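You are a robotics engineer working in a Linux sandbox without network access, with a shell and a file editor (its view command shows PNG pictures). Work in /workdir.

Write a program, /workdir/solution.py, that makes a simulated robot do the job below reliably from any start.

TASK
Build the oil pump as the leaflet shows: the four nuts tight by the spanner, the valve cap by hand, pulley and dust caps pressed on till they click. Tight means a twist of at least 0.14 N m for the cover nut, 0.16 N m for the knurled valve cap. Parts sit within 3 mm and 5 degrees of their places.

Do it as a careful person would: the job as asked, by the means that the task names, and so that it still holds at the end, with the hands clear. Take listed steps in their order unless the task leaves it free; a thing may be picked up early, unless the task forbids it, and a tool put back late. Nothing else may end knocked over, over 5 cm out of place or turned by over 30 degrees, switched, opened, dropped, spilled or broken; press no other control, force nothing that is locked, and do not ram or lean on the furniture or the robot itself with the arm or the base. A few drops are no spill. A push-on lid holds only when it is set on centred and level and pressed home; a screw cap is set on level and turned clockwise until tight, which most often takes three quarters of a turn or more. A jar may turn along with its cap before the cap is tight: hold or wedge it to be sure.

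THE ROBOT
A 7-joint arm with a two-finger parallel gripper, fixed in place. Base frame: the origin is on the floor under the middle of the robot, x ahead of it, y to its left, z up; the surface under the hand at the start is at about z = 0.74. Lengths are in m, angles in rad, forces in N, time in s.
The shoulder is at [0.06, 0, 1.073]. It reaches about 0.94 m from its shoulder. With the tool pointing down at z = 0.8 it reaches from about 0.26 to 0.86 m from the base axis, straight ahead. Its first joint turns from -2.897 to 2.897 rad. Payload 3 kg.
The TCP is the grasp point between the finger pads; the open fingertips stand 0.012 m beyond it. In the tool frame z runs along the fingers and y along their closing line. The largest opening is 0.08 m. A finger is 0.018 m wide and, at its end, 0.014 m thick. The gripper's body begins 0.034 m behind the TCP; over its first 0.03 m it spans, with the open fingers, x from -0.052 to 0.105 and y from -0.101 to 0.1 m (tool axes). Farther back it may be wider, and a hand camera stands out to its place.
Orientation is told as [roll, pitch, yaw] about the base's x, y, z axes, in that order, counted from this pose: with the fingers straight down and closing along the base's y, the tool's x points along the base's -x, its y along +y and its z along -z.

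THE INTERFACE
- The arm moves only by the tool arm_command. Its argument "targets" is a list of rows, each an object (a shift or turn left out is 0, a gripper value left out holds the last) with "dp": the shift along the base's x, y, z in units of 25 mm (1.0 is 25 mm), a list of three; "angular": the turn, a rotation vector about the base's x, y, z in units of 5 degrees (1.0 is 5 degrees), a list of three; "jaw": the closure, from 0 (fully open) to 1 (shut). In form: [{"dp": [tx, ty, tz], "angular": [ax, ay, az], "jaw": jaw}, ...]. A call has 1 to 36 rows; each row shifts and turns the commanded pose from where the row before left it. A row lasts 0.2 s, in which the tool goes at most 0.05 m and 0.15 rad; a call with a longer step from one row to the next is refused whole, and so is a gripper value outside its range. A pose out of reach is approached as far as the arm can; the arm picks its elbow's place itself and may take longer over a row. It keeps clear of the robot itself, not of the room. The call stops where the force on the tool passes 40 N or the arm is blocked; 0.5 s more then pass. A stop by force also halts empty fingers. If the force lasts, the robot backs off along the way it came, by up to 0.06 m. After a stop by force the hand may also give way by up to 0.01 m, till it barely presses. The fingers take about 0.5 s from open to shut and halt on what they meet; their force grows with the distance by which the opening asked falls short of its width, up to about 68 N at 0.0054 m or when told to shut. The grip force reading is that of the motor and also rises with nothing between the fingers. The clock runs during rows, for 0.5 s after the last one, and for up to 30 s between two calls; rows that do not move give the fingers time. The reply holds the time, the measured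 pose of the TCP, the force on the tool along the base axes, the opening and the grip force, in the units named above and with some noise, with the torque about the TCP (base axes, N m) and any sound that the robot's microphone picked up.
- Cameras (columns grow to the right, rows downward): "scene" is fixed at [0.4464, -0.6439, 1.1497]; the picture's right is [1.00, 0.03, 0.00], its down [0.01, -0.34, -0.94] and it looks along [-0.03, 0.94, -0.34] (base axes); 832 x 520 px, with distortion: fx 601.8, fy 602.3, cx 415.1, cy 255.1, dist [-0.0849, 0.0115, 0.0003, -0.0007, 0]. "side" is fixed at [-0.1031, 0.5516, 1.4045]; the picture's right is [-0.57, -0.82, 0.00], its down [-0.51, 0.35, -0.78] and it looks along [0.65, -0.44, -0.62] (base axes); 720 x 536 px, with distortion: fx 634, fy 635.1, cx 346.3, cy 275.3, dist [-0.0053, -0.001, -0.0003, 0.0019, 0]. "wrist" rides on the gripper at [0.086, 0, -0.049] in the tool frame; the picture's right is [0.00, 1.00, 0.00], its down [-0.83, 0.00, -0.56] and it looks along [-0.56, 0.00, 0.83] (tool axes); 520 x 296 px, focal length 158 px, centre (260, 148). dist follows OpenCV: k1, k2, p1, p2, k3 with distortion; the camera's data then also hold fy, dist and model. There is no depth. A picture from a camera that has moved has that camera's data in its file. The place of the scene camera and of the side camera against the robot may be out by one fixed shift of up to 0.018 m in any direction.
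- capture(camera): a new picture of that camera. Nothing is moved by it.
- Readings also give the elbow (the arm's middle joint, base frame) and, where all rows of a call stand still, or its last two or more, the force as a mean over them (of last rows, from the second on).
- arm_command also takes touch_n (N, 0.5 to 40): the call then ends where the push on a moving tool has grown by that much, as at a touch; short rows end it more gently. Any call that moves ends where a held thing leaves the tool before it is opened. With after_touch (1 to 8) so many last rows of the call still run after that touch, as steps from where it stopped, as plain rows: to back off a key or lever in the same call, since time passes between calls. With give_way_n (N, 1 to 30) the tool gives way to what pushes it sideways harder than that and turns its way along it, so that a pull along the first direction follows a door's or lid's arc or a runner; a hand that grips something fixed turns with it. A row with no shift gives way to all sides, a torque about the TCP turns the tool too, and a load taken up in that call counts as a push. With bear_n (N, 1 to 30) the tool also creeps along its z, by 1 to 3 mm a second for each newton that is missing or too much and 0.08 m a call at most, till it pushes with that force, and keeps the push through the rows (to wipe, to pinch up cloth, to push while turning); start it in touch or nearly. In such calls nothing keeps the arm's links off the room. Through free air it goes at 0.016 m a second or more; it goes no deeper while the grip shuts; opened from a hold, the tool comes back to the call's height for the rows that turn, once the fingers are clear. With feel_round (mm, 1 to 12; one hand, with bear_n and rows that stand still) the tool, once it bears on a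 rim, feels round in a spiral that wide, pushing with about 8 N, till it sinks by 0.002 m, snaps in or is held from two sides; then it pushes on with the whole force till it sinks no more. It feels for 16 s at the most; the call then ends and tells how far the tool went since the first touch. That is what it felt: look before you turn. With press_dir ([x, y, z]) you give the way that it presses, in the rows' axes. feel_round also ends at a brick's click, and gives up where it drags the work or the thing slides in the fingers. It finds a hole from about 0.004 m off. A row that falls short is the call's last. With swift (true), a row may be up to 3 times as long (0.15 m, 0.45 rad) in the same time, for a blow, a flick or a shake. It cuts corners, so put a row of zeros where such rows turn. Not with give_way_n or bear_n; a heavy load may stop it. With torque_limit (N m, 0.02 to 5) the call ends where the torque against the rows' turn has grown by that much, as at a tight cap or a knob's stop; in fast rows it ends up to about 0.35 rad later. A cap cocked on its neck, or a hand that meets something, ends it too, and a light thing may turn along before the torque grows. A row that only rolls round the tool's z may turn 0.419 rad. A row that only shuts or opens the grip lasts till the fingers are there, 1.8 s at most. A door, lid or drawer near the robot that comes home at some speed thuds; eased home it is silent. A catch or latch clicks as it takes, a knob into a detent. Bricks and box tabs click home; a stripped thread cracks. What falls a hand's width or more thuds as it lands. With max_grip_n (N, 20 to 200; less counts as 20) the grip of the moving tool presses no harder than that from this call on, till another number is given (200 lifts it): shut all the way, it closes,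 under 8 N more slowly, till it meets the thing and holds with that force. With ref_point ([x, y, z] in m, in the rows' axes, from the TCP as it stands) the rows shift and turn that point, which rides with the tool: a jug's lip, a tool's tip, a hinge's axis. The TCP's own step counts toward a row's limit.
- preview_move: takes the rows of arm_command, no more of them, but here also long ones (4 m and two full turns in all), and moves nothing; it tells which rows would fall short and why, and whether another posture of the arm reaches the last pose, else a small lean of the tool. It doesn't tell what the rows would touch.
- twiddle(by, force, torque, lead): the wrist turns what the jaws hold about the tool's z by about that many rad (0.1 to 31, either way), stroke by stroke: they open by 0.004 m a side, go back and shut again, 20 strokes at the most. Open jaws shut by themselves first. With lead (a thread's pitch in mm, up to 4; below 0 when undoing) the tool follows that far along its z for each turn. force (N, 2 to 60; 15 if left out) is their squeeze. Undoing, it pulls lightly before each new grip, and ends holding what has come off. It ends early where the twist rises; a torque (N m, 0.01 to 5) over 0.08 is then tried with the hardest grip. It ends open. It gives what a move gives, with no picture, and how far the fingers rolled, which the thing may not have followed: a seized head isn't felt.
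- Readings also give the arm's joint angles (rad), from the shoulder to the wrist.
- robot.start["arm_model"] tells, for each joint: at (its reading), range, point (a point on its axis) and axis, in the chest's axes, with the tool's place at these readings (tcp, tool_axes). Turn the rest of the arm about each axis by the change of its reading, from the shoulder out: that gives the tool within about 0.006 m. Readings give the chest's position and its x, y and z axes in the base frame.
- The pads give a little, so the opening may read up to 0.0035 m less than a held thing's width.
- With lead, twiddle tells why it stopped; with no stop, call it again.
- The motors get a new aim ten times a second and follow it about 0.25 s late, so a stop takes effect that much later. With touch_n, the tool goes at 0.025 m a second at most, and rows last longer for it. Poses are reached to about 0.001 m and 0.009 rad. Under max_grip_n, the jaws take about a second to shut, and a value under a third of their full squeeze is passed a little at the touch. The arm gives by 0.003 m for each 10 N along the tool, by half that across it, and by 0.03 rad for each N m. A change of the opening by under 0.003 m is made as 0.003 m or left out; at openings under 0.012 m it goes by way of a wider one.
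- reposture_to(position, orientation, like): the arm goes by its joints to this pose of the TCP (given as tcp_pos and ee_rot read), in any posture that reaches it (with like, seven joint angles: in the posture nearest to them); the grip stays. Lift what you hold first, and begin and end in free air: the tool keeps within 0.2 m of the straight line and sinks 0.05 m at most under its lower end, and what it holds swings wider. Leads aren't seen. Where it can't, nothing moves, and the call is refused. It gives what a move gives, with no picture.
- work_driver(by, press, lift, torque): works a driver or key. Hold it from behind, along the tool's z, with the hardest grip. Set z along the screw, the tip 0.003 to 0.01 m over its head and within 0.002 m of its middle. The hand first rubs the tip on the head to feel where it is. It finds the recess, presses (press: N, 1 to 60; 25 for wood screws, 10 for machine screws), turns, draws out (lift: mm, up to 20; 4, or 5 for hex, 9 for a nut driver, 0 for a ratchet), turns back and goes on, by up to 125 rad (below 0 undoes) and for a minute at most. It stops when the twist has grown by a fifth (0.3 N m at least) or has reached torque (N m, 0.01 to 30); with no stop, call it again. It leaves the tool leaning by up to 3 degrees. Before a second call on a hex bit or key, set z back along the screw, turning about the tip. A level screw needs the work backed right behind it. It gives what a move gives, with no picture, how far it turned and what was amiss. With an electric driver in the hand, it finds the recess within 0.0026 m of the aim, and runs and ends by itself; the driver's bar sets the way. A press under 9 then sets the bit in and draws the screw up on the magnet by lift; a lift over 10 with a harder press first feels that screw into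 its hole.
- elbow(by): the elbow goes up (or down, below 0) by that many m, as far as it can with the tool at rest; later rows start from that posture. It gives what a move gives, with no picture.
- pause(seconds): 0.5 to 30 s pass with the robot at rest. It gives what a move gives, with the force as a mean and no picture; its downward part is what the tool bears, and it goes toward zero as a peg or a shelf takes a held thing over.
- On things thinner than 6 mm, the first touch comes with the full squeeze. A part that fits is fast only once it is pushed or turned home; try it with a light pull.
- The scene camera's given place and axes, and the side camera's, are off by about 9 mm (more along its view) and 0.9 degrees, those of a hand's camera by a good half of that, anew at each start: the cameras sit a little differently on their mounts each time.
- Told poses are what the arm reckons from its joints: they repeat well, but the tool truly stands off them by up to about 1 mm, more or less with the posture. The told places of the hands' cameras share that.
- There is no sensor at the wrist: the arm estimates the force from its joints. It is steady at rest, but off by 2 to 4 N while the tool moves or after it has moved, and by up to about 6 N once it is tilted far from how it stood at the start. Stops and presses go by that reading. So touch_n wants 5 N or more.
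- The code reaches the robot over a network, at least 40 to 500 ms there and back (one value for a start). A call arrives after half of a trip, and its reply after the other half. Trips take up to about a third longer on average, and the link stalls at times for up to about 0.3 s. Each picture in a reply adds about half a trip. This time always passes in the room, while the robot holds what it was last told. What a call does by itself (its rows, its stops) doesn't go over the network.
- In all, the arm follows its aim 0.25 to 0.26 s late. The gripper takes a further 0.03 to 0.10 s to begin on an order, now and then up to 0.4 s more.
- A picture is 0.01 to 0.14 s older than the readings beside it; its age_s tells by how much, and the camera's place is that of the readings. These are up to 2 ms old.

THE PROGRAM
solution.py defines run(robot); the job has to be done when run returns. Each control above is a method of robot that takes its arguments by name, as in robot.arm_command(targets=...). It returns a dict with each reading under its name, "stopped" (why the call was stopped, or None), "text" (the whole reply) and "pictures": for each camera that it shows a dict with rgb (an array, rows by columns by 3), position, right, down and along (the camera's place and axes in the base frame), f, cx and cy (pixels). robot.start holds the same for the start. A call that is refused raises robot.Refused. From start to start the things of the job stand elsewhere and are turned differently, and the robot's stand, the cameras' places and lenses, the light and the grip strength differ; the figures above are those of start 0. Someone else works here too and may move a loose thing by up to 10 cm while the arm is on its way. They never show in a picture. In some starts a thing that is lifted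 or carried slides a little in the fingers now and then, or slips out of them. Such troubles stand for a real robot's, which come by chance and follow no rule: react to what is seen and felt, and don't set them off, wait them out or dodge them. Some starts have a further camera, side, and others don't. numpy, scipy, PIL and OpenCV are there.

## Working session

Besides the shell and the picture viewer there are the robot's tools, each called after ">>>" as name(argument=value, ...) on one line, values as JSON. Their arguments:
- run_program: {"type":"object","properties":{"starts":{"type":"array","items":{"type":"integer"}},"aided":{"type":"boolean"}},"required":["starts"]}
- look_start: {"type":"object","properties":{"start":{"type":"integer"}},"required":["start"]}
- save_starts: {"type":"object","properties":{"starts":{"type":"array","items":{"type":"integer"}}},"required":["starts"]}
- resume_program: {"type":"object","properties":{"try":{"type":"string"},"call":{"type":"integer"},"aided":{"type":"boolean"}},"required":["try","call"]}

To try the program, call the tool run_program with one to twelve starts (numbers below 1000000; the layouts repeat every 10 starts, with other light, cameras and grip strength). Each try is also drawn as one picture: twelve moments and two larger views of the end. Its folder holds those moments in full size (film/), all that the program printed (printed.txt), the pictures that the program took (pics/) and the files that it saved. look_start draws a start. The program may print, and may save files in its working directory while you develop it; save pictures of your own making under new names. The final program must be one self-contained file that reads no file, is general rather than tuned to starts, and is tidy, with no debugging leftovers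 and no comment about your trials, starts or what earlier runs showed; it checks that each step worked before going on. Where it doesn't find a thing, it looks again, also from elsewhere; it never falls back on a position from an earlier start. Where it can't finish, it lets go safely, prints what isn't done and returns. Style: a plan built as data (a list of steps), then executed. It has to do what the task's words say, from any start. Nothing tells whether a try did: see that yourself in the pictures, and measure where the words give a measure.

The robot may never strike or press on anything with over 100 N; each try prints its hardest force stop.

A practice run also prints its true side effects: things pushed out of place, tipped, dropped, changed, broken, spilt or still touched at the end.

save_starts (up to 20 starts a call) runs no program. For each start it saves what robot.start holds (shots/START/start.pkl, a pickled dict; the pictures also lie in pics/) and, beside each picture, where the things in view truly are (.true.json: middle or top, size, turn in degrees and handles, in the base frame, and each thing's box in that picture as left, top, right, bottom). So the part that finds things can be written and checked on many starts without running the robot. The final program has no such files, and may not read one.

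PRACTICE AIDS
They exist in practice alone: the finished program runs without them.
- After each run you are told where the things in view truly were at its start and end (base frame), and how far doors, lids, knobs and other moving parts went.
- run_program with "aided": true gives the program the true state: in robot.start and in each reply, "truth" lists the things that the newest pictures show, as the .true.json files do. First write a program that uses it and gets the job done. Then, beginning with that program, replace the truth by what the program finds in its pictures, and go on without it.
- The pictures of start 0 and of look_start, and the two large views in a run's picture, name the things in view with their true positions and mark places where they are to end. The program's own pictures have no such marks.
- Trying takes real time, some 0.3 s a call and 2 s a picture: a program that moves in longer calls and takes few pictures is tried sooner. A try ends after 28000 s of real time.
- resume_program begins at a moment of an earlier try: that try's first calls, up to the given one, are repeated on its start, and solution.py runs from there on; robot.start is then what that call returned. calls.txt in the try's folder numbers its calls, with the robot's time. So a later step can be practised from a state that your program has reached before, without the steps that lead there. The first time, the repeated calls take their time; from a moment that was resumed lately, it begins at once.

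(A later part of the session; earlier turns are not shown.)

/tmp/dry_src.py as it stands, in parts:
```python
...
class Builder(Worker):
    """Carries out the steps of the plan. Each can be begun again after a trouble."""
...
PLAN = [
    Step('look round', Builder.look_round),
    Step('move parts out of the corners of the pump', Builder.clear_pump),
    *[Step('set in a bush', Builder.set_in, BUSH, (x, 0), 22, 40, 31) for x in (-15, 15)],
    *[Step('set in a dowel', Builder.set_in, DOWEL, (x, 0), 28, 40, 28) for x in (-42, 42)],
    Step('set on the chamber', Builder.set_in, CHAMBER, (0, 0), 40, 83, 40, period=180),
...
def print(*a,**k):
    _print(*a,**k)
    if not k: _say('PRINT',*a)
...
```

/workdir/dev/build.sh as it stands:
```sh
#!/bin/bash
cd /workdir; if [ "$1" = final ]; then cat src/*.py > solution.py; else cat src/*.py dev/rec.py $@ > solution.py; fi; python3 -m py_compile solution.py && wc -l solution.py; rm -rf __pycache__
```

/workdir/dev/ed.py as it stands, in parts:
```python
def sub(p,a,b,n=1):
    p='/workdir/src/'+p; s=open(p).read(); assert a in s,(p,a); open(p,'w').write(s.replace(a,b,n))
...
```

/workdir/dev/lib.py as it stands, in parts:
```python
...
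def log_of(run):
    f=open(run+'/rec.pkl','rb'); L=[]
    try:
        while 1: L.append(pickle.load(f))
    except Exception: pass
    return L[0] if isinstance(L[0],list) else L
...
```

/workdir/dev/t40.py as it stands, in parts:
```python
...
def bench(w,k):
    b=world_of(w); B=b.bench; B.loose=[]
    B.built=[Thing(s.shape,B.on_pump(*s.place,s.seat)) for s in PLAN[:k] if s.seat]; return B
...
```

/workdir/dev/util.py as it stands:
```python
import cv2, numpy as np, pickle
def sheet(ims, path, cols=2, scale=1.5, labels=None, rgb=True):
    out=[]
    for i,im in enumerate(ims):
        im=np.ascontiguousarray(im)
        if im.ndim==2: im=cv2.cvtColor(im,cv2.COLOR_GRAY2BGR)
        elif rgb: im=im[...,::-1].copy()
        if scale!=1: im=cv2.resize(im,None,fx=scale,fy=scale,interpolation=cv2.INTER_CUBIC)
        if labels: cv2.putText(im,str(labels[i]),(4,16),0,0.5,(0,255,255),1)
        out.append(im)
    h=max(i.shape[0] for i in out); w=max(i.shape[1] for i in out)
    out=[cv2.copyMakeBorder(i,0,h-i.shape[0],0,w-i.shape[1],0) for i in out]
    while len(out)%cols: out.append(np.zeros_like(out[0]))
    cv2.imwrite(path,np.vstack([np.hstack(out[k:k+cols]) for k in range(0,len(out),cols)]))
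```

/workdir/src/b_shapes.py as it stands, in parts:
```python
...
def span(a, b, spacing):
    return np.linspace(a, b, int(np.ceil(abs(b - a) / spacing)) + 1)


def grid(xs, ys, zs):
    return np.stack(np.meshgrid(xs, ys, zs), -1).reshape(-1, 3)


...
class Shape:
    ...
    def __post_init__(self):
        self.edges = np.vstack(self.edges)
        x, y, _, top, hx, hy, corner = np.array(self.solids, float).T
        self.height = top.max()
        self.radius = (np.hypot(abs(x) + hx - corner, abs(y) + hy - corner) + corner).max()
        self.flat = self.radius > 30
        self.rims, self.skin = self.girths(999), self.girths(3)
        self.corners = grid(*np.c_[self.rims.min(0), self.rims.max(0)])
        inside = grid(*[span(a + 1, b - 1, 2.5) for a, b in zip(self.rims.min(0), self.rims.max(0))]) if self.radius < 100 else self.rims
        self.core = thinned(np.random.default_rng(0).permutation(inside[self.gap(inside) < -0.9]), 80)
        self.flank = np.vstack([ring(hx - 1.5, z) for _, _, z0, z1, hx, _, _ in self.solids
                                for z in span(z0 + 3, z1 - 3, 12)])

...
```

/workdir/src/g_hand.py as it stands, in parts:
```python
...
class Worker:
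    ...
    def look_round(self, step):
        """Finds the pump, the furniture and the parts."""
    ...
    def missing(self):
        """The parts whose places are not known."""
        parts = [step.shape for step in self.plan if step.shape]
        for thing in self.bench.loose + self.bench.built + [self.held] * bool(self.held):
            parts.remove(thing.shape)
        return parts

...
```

```bash
cd /workdir && cat dev/rec.py dev/inject.py dev/log.sh dev/lib.py dev/ed.py
```

```text
# ---- dev recorder
cv2.setNumThreads(1)
import resource as _rs, pickle as _pk, time as _tm, traceback as _tb, sys as _sys
_T0=_tm.time(); _RESUME=None; _UNTIL=999
_dbg=open('dbg.txt','w',buffering=1)
def _say(*a): print(f'[{_rec.n} t{_rec.t:.0f}]',*a,file=_dbg)
_print=print
def print(*a,**k):
    _print(*a,**k)
    if not k: _say('PRINT',*a)
class _Rec:
    def __init__(s, robot):
        s._r=robot; s.start=robot.start; s.Refused=robot.Refused; s.f=open('rec.pkl','wb'); s.add(('start',{},s._slim(robot.start))); s.n=0; s.t=0; s.truth=[]
    def add(s,x): _pk.dump(x,s.f); s.f.flush()
    def _slim(s,r):
        d={k:v for k,v in r.items() if k not in('pictures','arm_model')}
        p=(r.get('pictures') or {}).get('wrist')
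        if p: d['png']=cv2.imencode('.png',p['rgb'])[1]; d['lens']={k:p[k] for k in('f','cx','cy')}
        return d
    def __getattr__(s,name):
        f=getattr(s._r,name)
        def g(**k):
            r=f(**k); s.add((name,k,s._slim(r))); s.n+=1; s.t=r.get('t',s.t)
            if name=='capture': s.truth=r.get('truth') or []
            if r.get('stopped') or r.get('heard') or any(q.startswith('out of') for q in r):
                _say('   stop:',(r.get('stopped') or '').replace('the force on the tool changed by as much as was asked','touch').split('; the comm')[0][:150],r.get('heard') or '',[q for q in r if q.startswith('out of')] or '','z%.1f'%(r['tcp_pos'][2]*1000-740),r['contact_force'],'w%.1f'%(r['gripper_width']*1000))
            return r
        return g
def _f(T):
    w=Rotation.from_matrix((frame(yaw=-yaw_of(T))@T)[:3,:3]).as_rotvec(degrees=True)
    return f'({T[0,3]:.1f},{T[1,3]:.1f},{T[2,3]:.1f}|{np.degrees(yaw_of(T)):.1f}'+(f'|{w[0]:.1f},{w[1]:.1f})' if abs(w).max()>.2 else ')')
def _true(t):
    L=[u for u in _rec.truth if t.shape.name.split()[0] in u['name'] and t.shape.name.split()[-1] in u['name']]
    if not L: return ''
    u=min(L,key=lambda u:np.linalg.norm(np.array(u['centre'])*1000-t.middle))
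    return f"true-seen {(np.array(u['centre'])*1000-t.middle).round(1).tolist()} dyaw {np.degrees(wrap(rad(u['yaw'])-yaw_of(t.pose),t.shape.period or 1e-9)):.1f} tilt {u['tilt']}"
def _wrap(cls,name,after):
    f=getattr(cls,name)
    def g(s,*a,**k):
        r=None
        try:
            r=f(s,*a,**k); return r
        finally:
            try: after(s,r,*a,**k)
            except Exception as e: _say('dbg',name,repr(e))
    setattr(cls,name,g)
_P=lambda s,T:_f(inverse(s.bench.pump.pose)@T)
_SH={v.name:v for v in list(globals().values()) if isinstance(v,Shape)}
class _Pk(_pk.Pickler):
    def persistent_id(s,o):
        if isinstance(o,Shape): return o.name
    def reducer_override(s,o):
        return NotImplemented
def _plain(o):
    if isinstance(o,Thing): return ('Thing',o.shape.name,o.pose,o.score,o.askew)
    if isinstance(o,list): return [_plain(x) for x in o]
    return o
def _unplain(o):
    if isinstance(o,tuple) and o and isinstance(o[0],str) and o[0]=='Thing': return Thing(_SH[o[1]],*o[2:])
    if isinstance(o,list): return [_unplain(x) for x in o]
    return o
def _state(b):
    return dict(mount=b.eye.mount,white=b.eye.white,aim=b.arm.aim,bench={k:_plain(v) for k,v in vars(b.bench).items()},
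                own={k:_plain(v) for k,v in vars(b).items() if k not in('robot','arm','eye','bench','plan','bench_views','pump_views')})
_carry=carry_out; _k=[0]
def carry_out(b,step):
    k=_k[0]; _k[0]+=1
    if _RESUME:
        S=_pk.load(open(_RESUME,'rb'))
        if k<S['k']: return True
        if k==S['k']:
            b.eye.mount=S['mount']; b.eye.white=S['white']; b.arm.aim=S['aim']; b.bench=Bench(None); _rec.n=S['n']
            for q,v in S['bench'].items(): setattr(b.bench,q,_unplain(v))
            b.bench.pump=b.bench.fixed[0]
            for q,v in S['own'].items(): setattr(b,q,_unplain(v))
    if k>=_UNTIL: raise SystemExit
    if b.bench: _pk.dump(dict(_state(b),k=k,n=_rec.n),open(f'state_{k}.pkl','wb'))
    _say(f'== {k} {step.name} {step.place} cpu {_tm.process_time():.0f} real {_tm.time()-_T0:.0f}')
    return _carry(b,step)
_run=run
def run(robot):
    global _rec
    _rec=_Rec(robot); t0=_tm.time()
    try: _run(_rec)
    except SystemExit: pass
    except Exception: print(_tb.format_exc()[-700:])
    finally: _say('end real',round(_tm.time()-t0),'MB',_rs.getrusage(0).ru_maxrss//1000)
_wrap(Worker,'look_round',lambda s,r,*a:_say('pump',_f(s.bench.pump.pose),'mount',(s.eye.mount-MOUNT)[:3,3].round(1),'missing',[q.name for q in s.missing()],'worst',min((round(t.score,2),t.shape.name) for t in s.bench.loose),'askew',[t.shape.name for t in s.bench.loose if t.askew]))
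_wrap(Worker,'search',lambda s,r,*a:_say('searched',a and _P(s,a[0]),'missing',[(q.name,_truths(s,q)) for q in s.missing()],'last',s.bench.loose and (s.bench.loose[-1].shape.name,_P(s,s.bench.loose[-1].pose),round(s.bench.loose[-1].score,2)),f'cpu {_tm.process_time():.0f}'))
def _truths(s,q):
    return [(carry(inverse(s.bench.pump.pose),np.array(u['centre'])*1000).round().tolist(),u['tilt']) for u in _rec.truth if q.name.split()[0] in u['name'] and q.name.split()[-1] in u['name']]
_wrap(Bench,'candidates',lambda s,r,v,sh:_say('candidates',sh.name,[(_f(inverse(s.pump.pose)@t.pose),round(t.score,2)) for t in r]))
_wrap(Worker,'inspect',lambda s,r,t:_say('visit',t.shape.name,len(r or []),_P(s,t.pose),f'{t.score:.2f}',_true(t)))
_wrap(Worker,'take',lambda s,r,t,*a:_say('took',_P(s,t.pose),f'{t.score:.2f}',_true(t),'hand',_P(s,s.arm.pose),'hold',_f(s.hold),f'w{s.arm.width:.1f}'))
def _truehand(s,t):
    L=[u for u in _rec.truth if t.shape.name.split()[0] in u['name'] and t.shape.name.split()[-1] in u['name']]
    if not L: return ''
    u=min(L,key=lambda u:np.linalg.norm(np.array(u['centre'])*1000-t.middle)); e=Thing(t.shape,s.arm.pose@s.hold)
    return f"TRUE in hand {(s.arm.pose[:3,:3].T@(np.array(u['centre'])*1000-e.middle)).round(1).tolist()} dyaw {np.degrees(wrap(rad(u['yaw'])-yaw_of(e.pose),t.shape.period or 1e-9)):.1f} tilt {u['tilt']}"
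def _hs(s,r):
    e=Thing(r.shape,s.arm.pose@s.hold); R=s.arm.pose[:3,:3].T
    _say('hold seen',(R@(r.middle-e.middle)).round(1).tolist(),np.degrees(R@turn_between(e.pose,r.pose)).round(1).tolist(),f'{r.score:.2f}',_truehand(s,r),f'w{s.arm.width:.1f}',_f(s.hold) if r.shape is SPANNER else '')
_wrap(Worker,'check_hold',_hs)
_wrap(Builder,'sight_nut',lambda s,r,*a:_say('nut',_P(s,r.pose),f'{r.score:.2f}',_true(r)))
_wrap(Builder,'lower',lambda s,r,*a,**k:_say('lowered',r,_P(s,s.arm.pose@s.hold),s.arm.force))
_wrap(Builder,'seated',lambda s,r,st,t:_say('seated',r,_P(s,t.pose),f'{t.score:.2f}',_true(t)))
_wrap(Builder,'window',lambda s,r,*a:_say('window',np.degrees(np.array(r)-yaw_of(s.bench.pump.pose)).round()))
_wrap(Builder,'wind',lambda s,r,*a,**k:_say('wound',r))
_wrap(Builder,'choose_corner',lambda s,r,*a:_say('corner',_P(s,r[0]),np.degrees(r[1]).round(),_true(a[0])))
_wrap(Builder,'twist_on',lambda s,r,*a:_dbg.write(f'{r:.2f} '))

_sg=sound_grasp
def sound_grasp(b,t,st,goal):
    r=_sg(b,t,st,goal); I=inverse(b.pump.pose)
    if b.loose: _say('grasp',r and (_f(I@t.pose@r[0])+' -> '+_f(I@r[1]@r[0])))
    return r
_wrap(Worker,'put_down',lambda s,r,*a:_say('put down',_P(s,s.bench.loose[-1].pose),'hand',_P(s,s.arm.pose)))
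_wrap(Worker,'drag',lambda s,r,t:_say('dragged to',_P(s,t.pose),'hand',_P(s,s.arm.pose)))
_wrap(Builder,'fit_spanner',lambda s,r,*a:_say('SPANNER ON' if r[1] else 'SPANNER JAM'))
import os as _os
_START=int(''.join(c for c in _os.getcwd().split('start')[-1] if c.isdigit()) or 0) if 'start' in _os.getcwd() else -1

# ---- dev: drops made on purpose, to try the recovery (starts from 500 on)
if _START>=500:
    _rng=np.random.default_rng(_START); _todo=[None]; TRIES=3
    _SKIP={12,13,14,16,17,18,19}
    _c2=carry_out
    def carry_out(b,step):
        k=_k[0]
        if k in _SKIP: _k[0]+=1; return True
        _todo[0]=k if step.shape and k!=15 or k==20 else None
        if k==15: _c2(b,step); b.move(b.bench.on_pump(0,60,120,180 if abs(wrist(b.bench.on_pump(0,60,120,180)))<2.5 else 90)); return True
        ok=_c2(b,step)
        if not ok:
            _say('FAILED',k,step.name); print('FAILED',k)
            try: b.recover(step)
            except Trouble: pass
        return True
    _mv=Worker.move
    def move(s,goal,width=None):
        if s.held and _todo[0] is not None:
            _todo[0]=None; real=s.arm.robot
            class R:
                Refused=real.Refused
                def arm_command(q,targets,**k):
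                    i=int(_rng.integers(1,len(targets))); rows=[dict(r) for r in targets[:i+2]]; rows[i]['jaw']=max(0,1-(s.arm.width+8)/80)
                    r=real.arm_command(targets=rows,**k); h=r.get('heard')
                    r=real.arm_command(targets=[{'jaw':1.0}]); r['stopped']='the held thing left the tool'
                    _say('INJECTED drop of',s.held.shape.name,'row',i,'of',len(targets),h); return r
            s.arm.robot=R()
            try: return _mv(s,goal,width)
            finally: s.arm.robot=real
        return _mv(s,goal,width)
    Worker.move=move
#!/bin/bash
# usage: dev/log.sh RUN FROMSTEP TOSTEP
awk -v a=$2 -v b=${3:-99} '/\] == /{for(i=1;i<=NF;i++)if($i=="==")k=$(i+1)} k>=a&&k<=b' /workdir/runs/$1/dbg.txt | sed 's/true-seen/Δ/; s/dyaw -\?0.0 //; s/ tilt 0//; s/stopped in //' | cut -c1-${W:-230}
import sys,glob,pickle,time,json; sys.path.insert(0,'/workdir/dev')
_src=''.join(open(f).read() for f in sorted(glob.glob('/workdir/src/*.py')))
import os,types; _p=f'/tmp/sol_lib{os.getpid()%4}.py'; open(_p,'w').write(_src); exec(compile(_src,_p,'exec')); cv2.setNumThreads(1)
from util import sheet
np.set_printoptions(precision=2,suppress=True,linewidth=200)
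def hand_of(r):
    T=np.eye(4); T[:3,:3]=Rotation.from_euler('xyz',r['ee_rot']).as_matrix(); T[:3,3]=np.array(r['tcp_pos'])*1000; return T
def show(view,things,sc=2,crop=None,others=()):
    im=view.picture.copy(); im=cv2.resize(im,None,fx=sc,fy=sc,interpolation=cv2.INTER_CUBIC)
    for t in things:
        P,uv,_=view.edges(t,others)
        for q in (uv+.5)*sc-.5: cv2.circle(im,(int(q[0]*16),int(q[1]*16)),12,(255,0,255),-1,cv2.LINE_AA,4)
    if crop:
        c=((view.project(carry(things[0].pose,[0,0,things[0].shape.height*.7]))+.5)*sc).astype(int)
        im=cv2.getRectSubPix(im,(crop,crop),(float(c[0]),float(c[1])))
    return im
def fmt(T): return f'({T[0,3]:.1f},{T[1,3]:.1f},{T[2,3]:.1f},{np.degrees(yaw_of(T)):.1f})'
NAMES={'bronze bush':'BUSH','dowel pin':'DOWEL','shaft seal':'SEAL','gear chamber':'CHAMBER','copper gasket':'GASKET','pump cover':'COVER','long-shaft gear':'LONG_GEAR','short-shaft gear':'SHORT_GEAR','valve piston':'PISTON','valve spring':'SPRING','cover nut':'NUT','valve cap':'VALVE_CAP','pulley':'PULLEY','dust cap':'DUST_CAP','spanner':'SPANNER'}
def shape_of(n):
    for k,v in NAMES.items():
        if k in n: return globals()[v]
def log_of(run):
    f=open(run+'/rec.pkl','rb'); L=[]
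    try:
        while 1: L.append(pickle.load(f))
    except Exception: pass
    return L[0] if isinstance(L[0],list) else L
def views_of(run,eye,first=0,last_call=10**9):
    L=log_of(run)[:last_call+1]; out=[]
    for i,(name,k,r) in enumerate(L):
        if 'tcp_pos' in r: last=r
        if 'png' in r and i>=first and name=='capture':
            v=View(eye,dict(r['lens'],rgb=cv2.imdecode(r['png'],1)),hand_of(last),last['gripper_width']*1000); v.truth=r.get('truth') or []; v.call=i; v.t=last['t']; out.append(v)
    return out
def survey_of(s):
    run=f'runs/031_start{s}'; P,M,n=pickle.load(open(run+'/cal.pkl','rb')); eye=Eye(M)
    V=views_of(run,eye); T=[]
    for v in V:
        for t in v.truth:
            if not any(t['name']==u['name'] and np.allclose(t['centre'],u['centre'],atol=.003) for u in T): T.append(t)
    return Thing(PUMP,P),eye,[v for v in V if v.call<n],[v for v in V if v.call>=n],T
def thing_of(t):
    sh=shape_of(t['name'])
    if sh is None: return None
    c=np.array(t['centre'])*1000; z=t['foot_top_z'][0]*1000
    if t['tilt']>170: z=t['foot_top_z'][0]*1000
    return Thing(sh,frame(c[0],c[1],z,rad(t['yaw'])))
SH={v.name:v for v in list(globals().values()) if isinstance(v,Shape)}
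def world_of(s):
    L,M,W=pickle.load(open(f'/workdir/dev/worlds/world{s}.pkl','rb')); T=[Thing(SH[n],p) for n,p in L]
    b=Builder.__new__(Builder); b.bench=Bench(T[0]); b.bench.fixed=T[:4]; b.bench.loose=T[4:]; b.held=None; b.eye=Eye(M,W); b.plan=PLAN
    return b
def unplain(o):
    if isinstance(o,tuple) and o and isinstance(o[0],str) and o[0]=='Thing': return Thing(SH[o[1]],*o[2:])
    if isinstance(o,list): return [unplain(x) for x in o]
    return o
def state_of(run,k,first=0,last=10**9):
    S=pickle.load(open(f'runs/{run}/state_{k}.pkl','rb')); b=Builder.__new__(Builder); b.eye=Eye(S['mount'],S['white']); b.bench=Bench(None)
    for q,v in S['bench'].items(): setattr(b.bench,q,unplain(v))
    b.bench.pump=b.bench.fixed[0]; b.plan=PLAN
    for q,v in S['own'].items(): setattr(b,q,unplain(v))
    L=log_of('runs/'+run); n0=min(pickle.load(open(f,'rb'))['n'] for f in glob.glob(f'runs/{run}/state_*.pkl')) if L[0][2]['t']>0 else 0
    return b,{v.call+n0:v for v in views_of('runs/'+run,b.eye,first-n0,last-n0)}
def save(ims,cols=2):
    h=max(i.shape[0] for i in ims); w=max(i.shape[1] for i in ims); ims=[np.pad(i,((0,h-i.shape[0]),(0,w-i.shape[1]),(0,0))) for i in ims]
    ims+=[ims[0]*0]*(-len(ims)%cols)
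    cv2.imwrite('/workdir/v/a.png',np.vstack([np.hstack(ims[i:i+cols]) for i in range(0,len(ims),cols)])[...,::-1])
def sub(p,a,b,n=1):
    p='/workdir/src/'+p; s=open(p).read(); assert a in s,(p,a); open(p,'w').write(s.replace(a,b,n))
def cut(p,a,b,new):
    p='/workdir/src/'+p; s=open(p).read(); i=s.index(a); j=s.index(b,i) if b else len(s); open(p,'w').write(s[:i]+new+s[j:])
```

```bash
cd /workdir && dev/build.sh dev/exp2.py && timeout 500 python3 dev/dry.py 10 - /workdir/dev/exp2.py 2>&1 | tail -8; cat dev/dry.py | head -90
```

```text
2016 solution.py
OK nut
setup dust cap ValueError('min() iterable argument is empty')
OK bush
setup cover ValueError('min() iterable argument is empty')
setup piston ValueError('min() iterable argument is empty')
world 10 time 691 calls 644 cpu 4
"""dry run against a kinematic stand-in: catches coding errors only.  usage: dry.py WORLD [drop seed]"""
import sys,glob,os,pickle,time,tempfile
W=int(sys.argv[1]); SEED=int(sys.argv[2]) if len(sys.argv)>2 and sys.argv[2]!='-' else None
d=tempfile.mkdtemp(); os.makedirs(d+'/x_start1'); os.chdir(d+'/x_start1')
src=''.join(open(f).read() for f in sorted(glob.glob('/workdir/src/*.py'))+['/workdir/dev/rec.py']+sys.argv[3:]); open('/tmp/dry_src.py','w').write(src)
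exec(compile(src,'/tmp/dry_src.py','exec'))
rng=np.random.default_rng(SEED); B=[None]; dropped=set(); fallen=[]
def judge(views,thing,others=()): return 1.0
def fit(views,thing,*a,**k): thing.score=1.0; return thing
def best_fit(views,guesses,*a,**k):
    t=guesses[len(guesses)//2-6 if len(guesses)>100 else 0]; t.score=1.0 if len(guesses)<100 else 0.1; return t
View.develop=lambda s:setattr(s,'clear',np.ones((296,520),np.uint8))
def look_round(s,step):
    L,M,Wh=pickle.load(open(f'/workdir/dev/worlds/world{W}.pkl','rb')); T=[Thing(_SH[n],p) for n,p in L]
    s.bench=Bench(T[0]); s.bench.fixed=T[:4]; s.bench.loose=T[4:]; B[0]=s; s.bench_views=s.survey(T[0])
    for q in s.missing(): s.bench.loose.append(Thing(q,s.bench.on_pump(121,9)@q.resting(turned(y=rad(45))),1,True))
PLAN[0]=Step('look',look_round)
View.compare=lambda s,e:s
def reorient(s,v,t):
    t.score=1.0
    if 1<tilt_of(t.pose)<2.1 and abs(t.pose[2,2])>.01: t.pose=frame(*t.middle[:2],s.floor(frame(*t.middle)),np.arctan2(*t.pose[1::-1,2]))@t.shape.resting(turned(y=np.pi/2))
Bench.reorient=reorient
def candidates(s,views,shape):
    while fallen:
        t=fallen.pop(); sh=t.shape; p=t.pose
        for _ in range(200):
            t.pose=frame(*p[:2,3]+rng.normal(0,15+_,2),0); t.pose[2,3]=s.floor(t.pose)
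            t.pose=t.pose@sh.resting(frame(yaw=rng.uniform(0,6.28))@turned(y=np.pi if sh in (VALVE_CAP,DUST_CAP) else 0 if sh.flat or sh.radius>sh.height*.9 and sh is not SHORT_GEAR else np.pi/2))
            if gaps(carry(t.pose,sh.rims)+[0,0,.3],s.besides()).min()>0: break
        s.stand(t); return [t]
    return []
Bench.candidates=candidates
_seated=Builder.seated
Builder.seated=lambda s,st,t:(setattr(t,'score',0) if t in fallen else _seated(s,st,t))
class Fake:
    class Refused(Exception): pass
    def __init__(s): s.T=frame(440,-200,1100); s.w=80; s.t=0; s.start=s.reply(); s.turns=0
    def reply(s,**k):
        return {**dict(t=s.t,tcp_pos=(s.T[:3,3]/1000).tolist(),ee_rot=Rotation.from_matrix(s.T[:3,:3]).as_euler('xyz').tolist(),gripper_width=s.w/1000,contact_force=[0,0,0],torque=[0,0,1.],stopped=None),'joint angles':[0]*7,**k}
    def capture(s,camera): return dict(pictures=dict(wrist=dict(rgb=np.zeros((2,2,3),np.uint8),f=158,cx=260,cy=148)))
    def arm_command(s,targets,**k):
        b=B[0]; assert 1<=len(targets)<=36; s.t+=.2*len(targets)+.8
        if k.get('touch_n') and targets[0]['dp'][2]>0.01: return s.reply(stopped='touch')
        for i,r in enumerate(targets):
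            assert np.linalg.norm(r['dp'])<=2.001 and np.linalg.norm(r['angular'])*rad(5)<=(.419 if np.linalg.norm(r['dp'])<.1 else .1501),r
            p=s.T[:3,3]+np.array(r['dp'])*25; s.T=turned(*np.array(r['angular'])*rad(5))@s.T; s.T[:3,3]=p
            if 'jaw' in r:
                s.w=80*(1-r['jaw'])
                if s.w==0: s.w=GRIPS[(sys._getframe(3).f_locals.get('thing') or min(b.bench.loose+b.bench.built,key=lambda t:max(t.gap(carry(s.T,[[0,0,-11]]))[0],0)-t.top/1e3)).shape].width-.5
            if SEED is not None and b and b.held and len(targets)>9 and not k and i==len(targets)//2 and _k[0] not in dropped:
                dropped.add(_k[0]); s.w=0; fallen.append(b.held); return s.reply(stopped='the held thing left the tool')
        if 'torque_limit' in k and min(t.pose[2,3] for t in b.bench.built if t.shape is VALVE_CAP)<BENCH+46.2: return s.reply(stopped='torque')
        return s.reply(**(dict(heard='snap') if 'bear_n' in k else {}))
f=Fake(); t0=time.time(); run(f); _print('world',W,'time',round(f.t),'calls',_rec.n,'cpu',round(time.time()-t0)); os.system('cp dbg.txt /tmp/dry_dbg.txt; cp dbg.txt /tmp/dry_%d.txt; grep dbg dbg.txt | grep -v NoneType | head -5; rm -r '%W+d)
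```

>>> run_program(starts=[700,701,702,703], aided=true)

```text
start 700: the program ran to its end; ended at 82 s after 66 calls; force stops 0; side effects: none; picture: runs/049_start700/film.png
truly, at the start (base frame, m): bronze bush middle [0.61, 0.187, 0.749], turned 179.0 degrees; dowel pin middle [0.356, -0.103, 0.765], turned -85.0 degrees; bronze bush middle [0.646, 0.154, 0.749], turned -109.0 degrees; dowel pin middle [0.361, -0.155, 0.765], turned -85.0 degrees; shaft seal middle [0.582, -0.002, 0.745], turned -87.0 degrees; gear chamber middle [0.353, 0.446, 0.764], turned -96.0 degrees; copper gasket middle [0.452, 0.436, 0.767], turned -96.0 degrees; pump cover middle [0.557, 0.426, 0.764], turned -96.0 degrees; long-shaft gear middle [0.404, 0.104, 0.779], turned -151.0 degrees; short-shaft gear middle [0.325, 0.126, 0.763], turned 132.0 degrees; valve piston middle [0.359, 0.238, 0.748], turned -173.0 degrees; valve spring middle [0.51, -0.141, 0.765], turned -85.0 degrees; cover nut middle [0.406, -0.099, 0.759], turned -85.0 degrees; cover nut middle [0.411, -0.15, 0.759], turned -85.0 degrees; cover nut middle [0.462, 0.058, 0.755], turned 43.0 degrees; cover nut middle [0.46, -0.146, 0.759], turned -85.0 degrees
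truly, at the end (base frame, m): bronze bush middle [0.61, 0.187, 0.749], turned 179.0 degrees; dowel pin middle [0.356, -0.103, 0.765], turned -85.0 degrees; bronze bush middle [0.646, 0.154, 0.749], turned -109.0 degrees; dowel pin middle [0.361, -0.155, 0.765], turned -85.0 degrees; shaft seal middle [0.582, -0.002, 0.745], turned -87.0 degrees; gear chamber middle [0.353, 0.446, 0.764], turned -96.0 degrees; copper gasket middle [0.452, 0.436, 0.767], turned -96.0 degrees; pump cover middle [0.557, 0.426, 0.764], turned -96.0 degrees; long-shaft gear middle [0.404, 0.104, 0.779], turned -151.0 degrees; short-shaft gear middle [0.325, 0.126, 0.763], turned 132.0 degrees; valve piston middle [0.359, 0.238, 0.748], turned -173.0 degrees; valve spring middle [0.51, -0.141, 0.765], turned -85.0 degrees; cover nut middle [0.406, -0.099, 0.759], turned -85.0 degrees; cover nut middle [0.411, -0.15, 0.759], turned -85.0 degrees; cover nut middle [0.462, 0.058, 0.755], turned 43.0 degrees; cover nut middle [0.46, -0.146, 0.759], turned -85.0 degrees
carry_out
    return _carry(b,step)
  File "solution.py", line 1832, in carry_out
    step.action(builder, step)
    ~~~~~~~~~~~^^^^^^^^^^^^^^^
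  File "solution.py", line 1244, in look_round
    bench.find_furniture(views)
    ~~~~~~~~~~~~~~~~~~~~^^^^^^^
  File "solution.py", line 878, in find_furniture
    thing = fit(views, chart.search(shape, poses, 1)[0], (5, 5, 0, 0, 0, 0.05))
                       ~~~~~~~~~~~~^^^^^^^^^^^^^^^^^
  File "solution.py", line 607, in search
    score *= (sum(self.shifted('change', *point) for point in core.tolist()) / len(core)) ** 2
              ~~~~~~~~~~~~~~~~~~~~~~~~~~~~~~~~~~~~~~~~~~~~~~~~~~~~~~~~~~~~~~~^~~~~~~~~~~
ZeroDivisionError: division by zero

start 701: the program ran to its end; ended at 100 s after 70 calls; force stops 0; side effects: none; picture: runs/049_start701/film.png
truly, at the start (base frame, m): bronze bush middle [0.559, 0.029, 0.749], turned 125.0 degrees; dowel pin middle [0.331, -0.173, 0.765], turned -131.0 degrees; bronze bush middle [0.706, -0.175, 0.749], turned 93.0 degrees; dowel pin middle [0.296, -0.212, 0.765], turned -131.0 degrees; shaft seal middle [0.541, -0.165, 0.755], turned -139.0 degrees; gear chamber middle [0.748, 0.157, 0.764], turned -138.0 degrees; copper gasket middle [0.815, 0.082, 0.767], turned -138.0 degrees; pump cover middle [0.885, 0.004, 0.764], turned -138.0 degrees; long-shaft gear middle [0.468, -0.035, 0.779], turned 45.0 degrees; short-shaft gear middle [0.681, -0.243, 0.763], turned -40.0 degrees; valve piston middle [0.496, -0.088, 0.748], turned -50.0 degrees; valve spring middle [0.469, -0.105, 0.751], turned -87.0 degrees; cover nut middle [0.416, -0.071, 0.745], turned 152.0 degrees; cover nut middle [0.334, -0.245, 0.759], turned -131.0 degrees; cover nut middle [0.406, -0.239, 0.759], turned -131.0 degrees; cover nut middle [0.371, -0.278, 0.759], turned -131.0 degrees
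truly, at the end (base frame, m): bronze bush middle [0.559, 0.029, 0.749], turned 125.0 degrees; dowel pin middle [0.331, -0.173, 0.765], turned -131.0 degrees; bronze bush middle [0.706, -0.175, 0.749], turned 93.0 degrees; dowel pin middle [0.296, -0.212, 0.765], turned -131.0 degrees; shaft seal middle [0.541, -0.165, 0.755], turned -139.0 degrees; gear chamber middle [0.748, 0.157, 0.764], turned -138.0 degrees; copper gasket middle [0.815, 0.082, 0.767], turned -138.0 degrees; pump cover middle [0.885, 0.004, 0.764], turned -138.0 degrees; long-shaft gear middle [0.468, -0.035, 0.779], turned 45.0 degrees; short-shaft gear middle [0.681, -0.243, 0.763], turned -40.0 degrees; valve piston middle [0.496, -0.088, 0.748], turned -50.0 degrees; valve spring middle [0.469, -0.105, 0.751], turned -87.0 degrees; cover nut middle [0.416, -0.071, 0.745], turned 152.0 degrees; cover nut middle [0.334, -0.245, 0.759], turned -131.0 degrees; cover nut middle [0.406, -0.239, 0.759], turned -131.0 degrees; cover nut middle [0.371, -0.278, 0.759], turned -131.0 degrees
carry_out
    return _carry(b,step)
  File "solution.py", line 1832, in carry_out
    step.action(builder, step)
    ~~~~~~~~~~~^^^^^^^^^^^^^^^
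  File "solution.py", line 1244, in look_round
    bench.find_furniture(views)
    ~~~~~~~~~~~~~~~~~~~~^^^^^^^
  File "solution.py", line 878, in find_furniture
    thing = fit(views, chart.search(shape, poses, 1)[0], (5, 5, 0, 0, 0, 0.05))
                       ~~~~~~~~~~~~^^^^^^^^^^^^^^^^^
  File "solution.py", line 607, in search
    score *= (sum(self.shifted('change', *point) for point in core.tolist()) / len(core)) ** 2
              ~~~~~~~~~~~~~~~~~~~~~~~~~~~~~~~~~~~~~~~~~~~~~~~~~~~~~~~~~~~~~~~^~~~~~~~~~~
ZeroDivisionError: division by zero

start 702: the program ran to its end; ended at 98 s after 66 calls; force stops 0; side effects: none; picture: runs/049_start702/film.png
truly, at the start (base frame, m): bronze bush middle [0.623, 0.42, 0.763], turned -89.0 degrees; dowel pin middle [0.358, 0.016, 0.765], turned -88.0 degrees; bronze bush middle [0.415, 0.245, 0.749], turned 75.0 degrees; dowel pin middle [0.36, -0.036, 0.765], turned -88.0 degrees; shaft seal middle [0.418, 0.089, 0.745], turned 160.0 degrees; gear chamber middle [0.399, 0.505, 0.764], turned -89.0 degrees; copper gasket middle [0.499, 0.506, 0.767], turned -89.0 degrees; pump cover middle [0.604, 0.507, 0.764], turned -89.0 degrees; long-shaft gear middle [0.594, 0.231, 0.779], turned 73.0 degrees; short-shaft gear middle [0.338, 0.225, 0.763], turned 140.0 degrees; valve piston middle [0.705, 0.212, 0.748], turned 122.0 degrees; valve spring middle [0.357, 0.11, 0.751], turned -161.0 degrees; cover nut middle [0.396, 0.161, 0.745], turned 112.0 degrees; cover nut middle [0.41, -0.034, 0.759], turned -88.0 degrees; cover nut middle [0.535, 0.138, 0.755], turned -107.0 degrees; cover nut middle [0.46, -0.032, 0.759], turned -88.0 degrees
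truly, at the end (base frame, m): bronze bush middle [0.623, 0.42, 0.763], turned -89.0 degrees; dowel pin middle [0.358, 0.016, 0.765], turned -88.0 degrees; bronze bush middle [0.415, 0.245, 0.749], turned 75.0 degrees; dowel pin middle [0.36, -0.036, 0.765], turned -88.0 degrees; shaft seal middle [0.418, 0.089, 0.745], turned 160.0 degrees; gear chamber middle [0.399, 0.505, 0.764], turned -89.0 degrees; copper gasket middle [0.499, 0.506, 0.767], turned -89.0 degrees; pump cover middle [0.604, 0.507, 0.764], turned -89.0 degrees; long-shaft gear middle [0.594, 0.231, 0.779], turned 73.0 degrees; short-shaft gear middle [0.338, 0.225, 0.763], turned 140.0 degrees; valve piston middle [0.705, 0.212, 0.748], turned 122.0 degrees; valve spring middle [0.357, 0.11, 0.751], turned -161.0 degrees; cover nut middle [0.396, 0.161, 0.745], turned 112.0 degrees; cover nut middle [0.41, -0.034, 0.759], turned -88.0 degrees; cover nut middle [0.535, 0.138, 0.755], turned -107.0 degrees; cover nut middle [0.46, -0.032, 0.759], turned -88.0 degrees
carry_out
    return _carry(b,step)
  File "solution.py", line 1832, in carry_out
    step.action(builder, step)
    ~~~~~~~~~~~^^^^^^^^^^^^^^^
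  File "solution.py", line 1244, in look_round
    bench.find_furniture(views)
    ~~~~~~~~~~~~~~~~~~~~^^^^^^^
  File "solution.py", line 878, in find_furniture
    thing = fit(views, chart.search(shape, poses, 1)[0], (5, 5, 0, 0, 0, 0.05))
                       ~~~~~~~~~~~~^^^^^^^^^^^^^^^^^
  File "solution.py", line 607, in search
    score *= (sum(self.shifted('change', *point) for point in core.tolist()) / len(core)) ** 2
              ~~~~~~~~~~~~~~~~~~~~~~~~~~~~~~~~~~~~~~~~~~~~~~~~~~~~~~~~~~~~~~~^~~~~~~~~~~
ZeroDivisionError: division by zero

start 703: the program ran to its end; ended at 65 s after 66 calls; force stops 0; side effects: none; picture: runs/049_start703/film.png
truly, at the start (base frame, m): bronze bush middle [0.724, 0.442, 0.763], turned -91.0 degrees; dowel pin middle [0.463, 0.045, 0.765], turned -92.0 degrees; bronze bush middle [0.496, 0.221, 0.749], turned 92.0 degrees; dowel pin middle [0.461, -0.007, 0.765], turned -92.0 degrees; shaft seal middle [0.687, 0.284, 0.745], turned 22.0 degrees; gear chamber middle [0.503, 0.533, 0.764], turned -91.0 degrees; copper gasket middle [0.603, 0.531, 0.767], turned -91.0 degrees; pump cover middle [0.708, 0.529, 0.764], turned -91.0 degrees; long-shaft gear middle [0.506, 0.272, 0.779], turned -73.0 degrees; short-shaft gear middle [0.395, 0.182, 0.763], turned -58.0 degrees; valve piston middle [0.441, 0.268, 0.748], turned -139.0 degrees; valve spring middle [0.773, -0.024, 0.751], turned 66.0 degrees; cover nut middle [0.444, 0.233, 0.745], turned 113.0 degrees; cover nut middle [0.511, -0.01, 0.759], turned -92.0 degrees; cover nut middle [0.563, 0.04, 0.759], turned -92.0 degrees; cover nut middle [0.561, -0.012, 0.759], turned -92.0 degrees
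truly, at the end (base frame, m): bronze bush middle [0.724, 0.442, 0.763], turned -91.0 degrees; dowel pin middle [0.463, 0.045, 0.765], turned -92.0 degrees; bronze bush middle [0.496, 0.221, 0.749], turned 92.0 degrees; dowel pin middle [0.461, -0.007, 0.765], turned -92.0 degrees; shaft seal middle [0.687, 0.284, 0.745], turned 22.0 degrees; gear chamber middle [0.503, 0.533, 0.764], turned -91.0 degrees; copper gasket middle [0.603, 0.531, 0.767], turned -91.0 degrees; pump cover middle [0.708, 0.529, 0.764], turned -91.0 degrees; long-shaft gear middle [0.506, 0.272, 0.779], turned -73.0 degrees; short-shaft gear middle [0.395, 0.182, 0.763], turned -58.0 degrees; valve piston middle [0.441, 0.268, 0.748], turned -139.0 degrees; valve spring middle [0.773, -0.024, 0.751], turned 66.0 degrees; cover nut middle [0.444, 0.233, 0.745], turned 113.0 degrees; cover nut middle [0.511, -0.01, 0.759], turned -92.0 degrees; cover nut middle [0.563, 0.04, 0.759], turned -92.0 degrees; cover nut middle [0.561, -0.012, 0.759], turned -92.0 degrees
carry_out
    return _carry(b,step)
  File "solution.py", line 1832, in carry_out
    step.action(builder, step)
    ~~~~~~~~~~~^^^^^^^^^^^^^^^
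  File "solution.py", line 1244, in look_round
    bench.find_furniture(views)
    ~~~~~~~~~~~~~~~~~~~~^^^^^^^
  File "solution.py", line 878, in find_furniture
    thing = fit(views, chart.search(shape, poses, 1)[0], (5, 5, 0, 0, 0, 0.05))
                       ~~~~~~~~~~~~^^^^^^^^^^^^^^^^^
  File "solution.py", line 607, in search
    score *= (sum(self.shifted('change', *point) for point in core.tolist()) / len(core)) ** 2
              ~~~~~~~~~~~~~~~~~~~~~~~~~~~~~~~~~~~~~~~~~~~~~~~~~~~~~~~~~~~~~~~^~~~~~~~~~~
ZeroDivisionError: division by zero
```

```bash
cd /workdir && python3 - <<'E'
import sys; sys.path.insert(0,'dev')
from ed import *
sub('b_shapes.py','''        inside = grid(*[span(a + 1, b - 1, 2.5) for a, b in zip(self.rims.min(0), self.rims.max(0))]) if self.radius < 100 else self.rims
''','''        inside = grid(*[span(a + 1, b - 1, max(2.5, (b - a) / 50)) for a, b in zip(self.rims.min(0), self.rims.max(0))])
''')
E
cat > dev/replay.py <<'E'
"""replays a recorded run through the present code as far as the calls agree. usage: replay.py RUN"""
import sys; sys.path.insert(0,'/workdir/dev')
from lib import *
class End(Exception): pass
class Replay:
    class Refused(Exception): pass
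    def __init__(s,run): s.L=log_of('runs/'+run); s.start=s.L[0][2]; s.n=0
    def __getattr__(s,name):
        def g(**k):
            s.n+=1
            if s.n>=len(s.L) or s.L[s.n][0]!=name: raise End(s.n)
            r=dict(s.L[s.n][2])
            if 'png' in r: r['pictures']={'wrist':dict(r['lens'],rgb=cv2.imdecode(r['png'],1))}
            return r
        return g
if __name__=='__main__':
  for run in sys.argv[1:]:
    b=Builder(Replay(run),PLAN); t0=time.time()
    try: b.look_round(None)
    except End as e: print('end',e)
    print(run,'missing',[s.name for s in b.missing()],len(b.bench.loose),sorted((round(t.score,2),t.shape.name) for t in b.bench.loose)[:3],round(time.time()-t0))
E
python3 dev/replay.py 049_start700 049_start701 & python3 dev/replay.py 049_start702 049_start703; wait
```

```text
Traceback (most recent call last):
  File "/workdir/dev/replay.py", line 19, in <module>
    try: b.look_round(None)
         ~~~~~~~~~~~~^^^^^^
  File "/tmp/sol_lib2.py", line 1244, in look_round
    bench.find_furniture(views)
    ~~~~~~~~~~~~~~~~~~~~^^^^^^^
  File "/tmp/sol_lib2.py", line 878, in find_furniture
    thing = fit(views, chart.search(shape, poses, 1)[0], (5, 5, 0, 0, 0, 0.05))
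                       ~~~~~~~~~~~~^^^^^^^^^^^^^^^^^
  File "/tmp/sol_lib2.py", line 607, in search
    score *= (sum(self.shifted('change', *point) for point in core.tolist()) / len(core)) ** 2
              ~~~^^^^^^^^^^^^^^^^^^^^^^^^^^^^^^^^^^^^^^^^^^^^^^^^^^^^^^^^^^^
ValueError: operands could not be broadcast together with shapes (173,273) (173,244) 
Traceback (most recent call last):
  File "/workdir/dev/replay.py", line 19, in <module>
    try: b.look_round(None)
         ~~~~~~~~~~~~^^^^^^
  File "/tmp/sol_lib3.py", line 1244, in look_round
    bench.find_furniture(views)
    ~~~~~~~~~~~~~~~~~~~~^^^^^^^
  File "/tmp/sol_lib3.py", line 878, in find_furniture
    thing = fit(views, chart.search(shape, poses, 1)[0], (5, 5, 0, 0, 0, 0.05))
                       ~~~~~~~~~~~~^^^^^^^^^^^^^^^^^
  File "/tmp/sol_lib3.py", line 607, in search
    score *= (sum(self.shifted('change', *point) for point in core.tolist()) / len(core)) ** 2
              ~~~^^^^^^^^^^^^^^^^^^^^^^^^^^^^^^^^^^^^^^^^^^^^^^^^^^^^^^^^^^^
ValueError: operands could not be broadcast together with shapes (173,273) (173,244) 
```

```bash
cd /workdir && python3 - <<'E'
import sys; sys.path.insert(0,'dev')
from ed import *
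sub('b_shapes.py','''        inside = grid(*[span(a + 1, b - 1, max(2.5, (b - a) / 50)) for a, b in zip(self.rims.min(0), self.rims.max(0))])
''','''        inside = grid(*[span(a + 1, b - 1, 2.5) for a, b in np.clip(self.corners[[0, -1]].T, -100, 100)])
''')
E
python3 dev/replay.py 049_start700 049_start701 & python3 dev/replay.py 049_start702 049_start703; wait
```

```text
end 67
049_start702 missing ['chamber', 'nut', 'nut', 'nut', 'nut'] 16 [(np.float64(0.36), 'bush'), (np.float64(0.83), 'long gear'), (np.float64(0.89), 'valve cap')] 67Traceback (most recent call last):
  File "/workdir/dev/replay.py", line 19, in <module>
    try: b.look_round(None)
         ~~~~~~~~~~~~^^^^^^
  File "/tmp/sol_lib3.py", line 1244, in look_round
    bench.find_furniture(views)
    ~~~~~~~~~~~~~~~~~~~~^^^^^^^
  File "/tmp/sol_lib3.py", line 880, in find_furniture
    raise Trouble(f'the {shape.name} is not to be seen')
lib.Trouble: the leaflet is not to be seen
Traceback (most recent call last):
  File "/workdir/dev/replay.py", line 19, in <module>
    try: b.look_round(None)
         ~~~~~~~~~~~~^^^^^^
  File "/tmp/sol_lib0.py", line 1244, in look_round
    bench.find_furniture(views)
    ~~~~~~~~~~~~~~~~~~~~^^^^^^^
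  File "/tmp/sol_lib0.py", line 880, in find_furniture
    raise Trouble(f'the {shape.name} is not to be seen')
lib.Trouble: the leaflet is not to be seen
```

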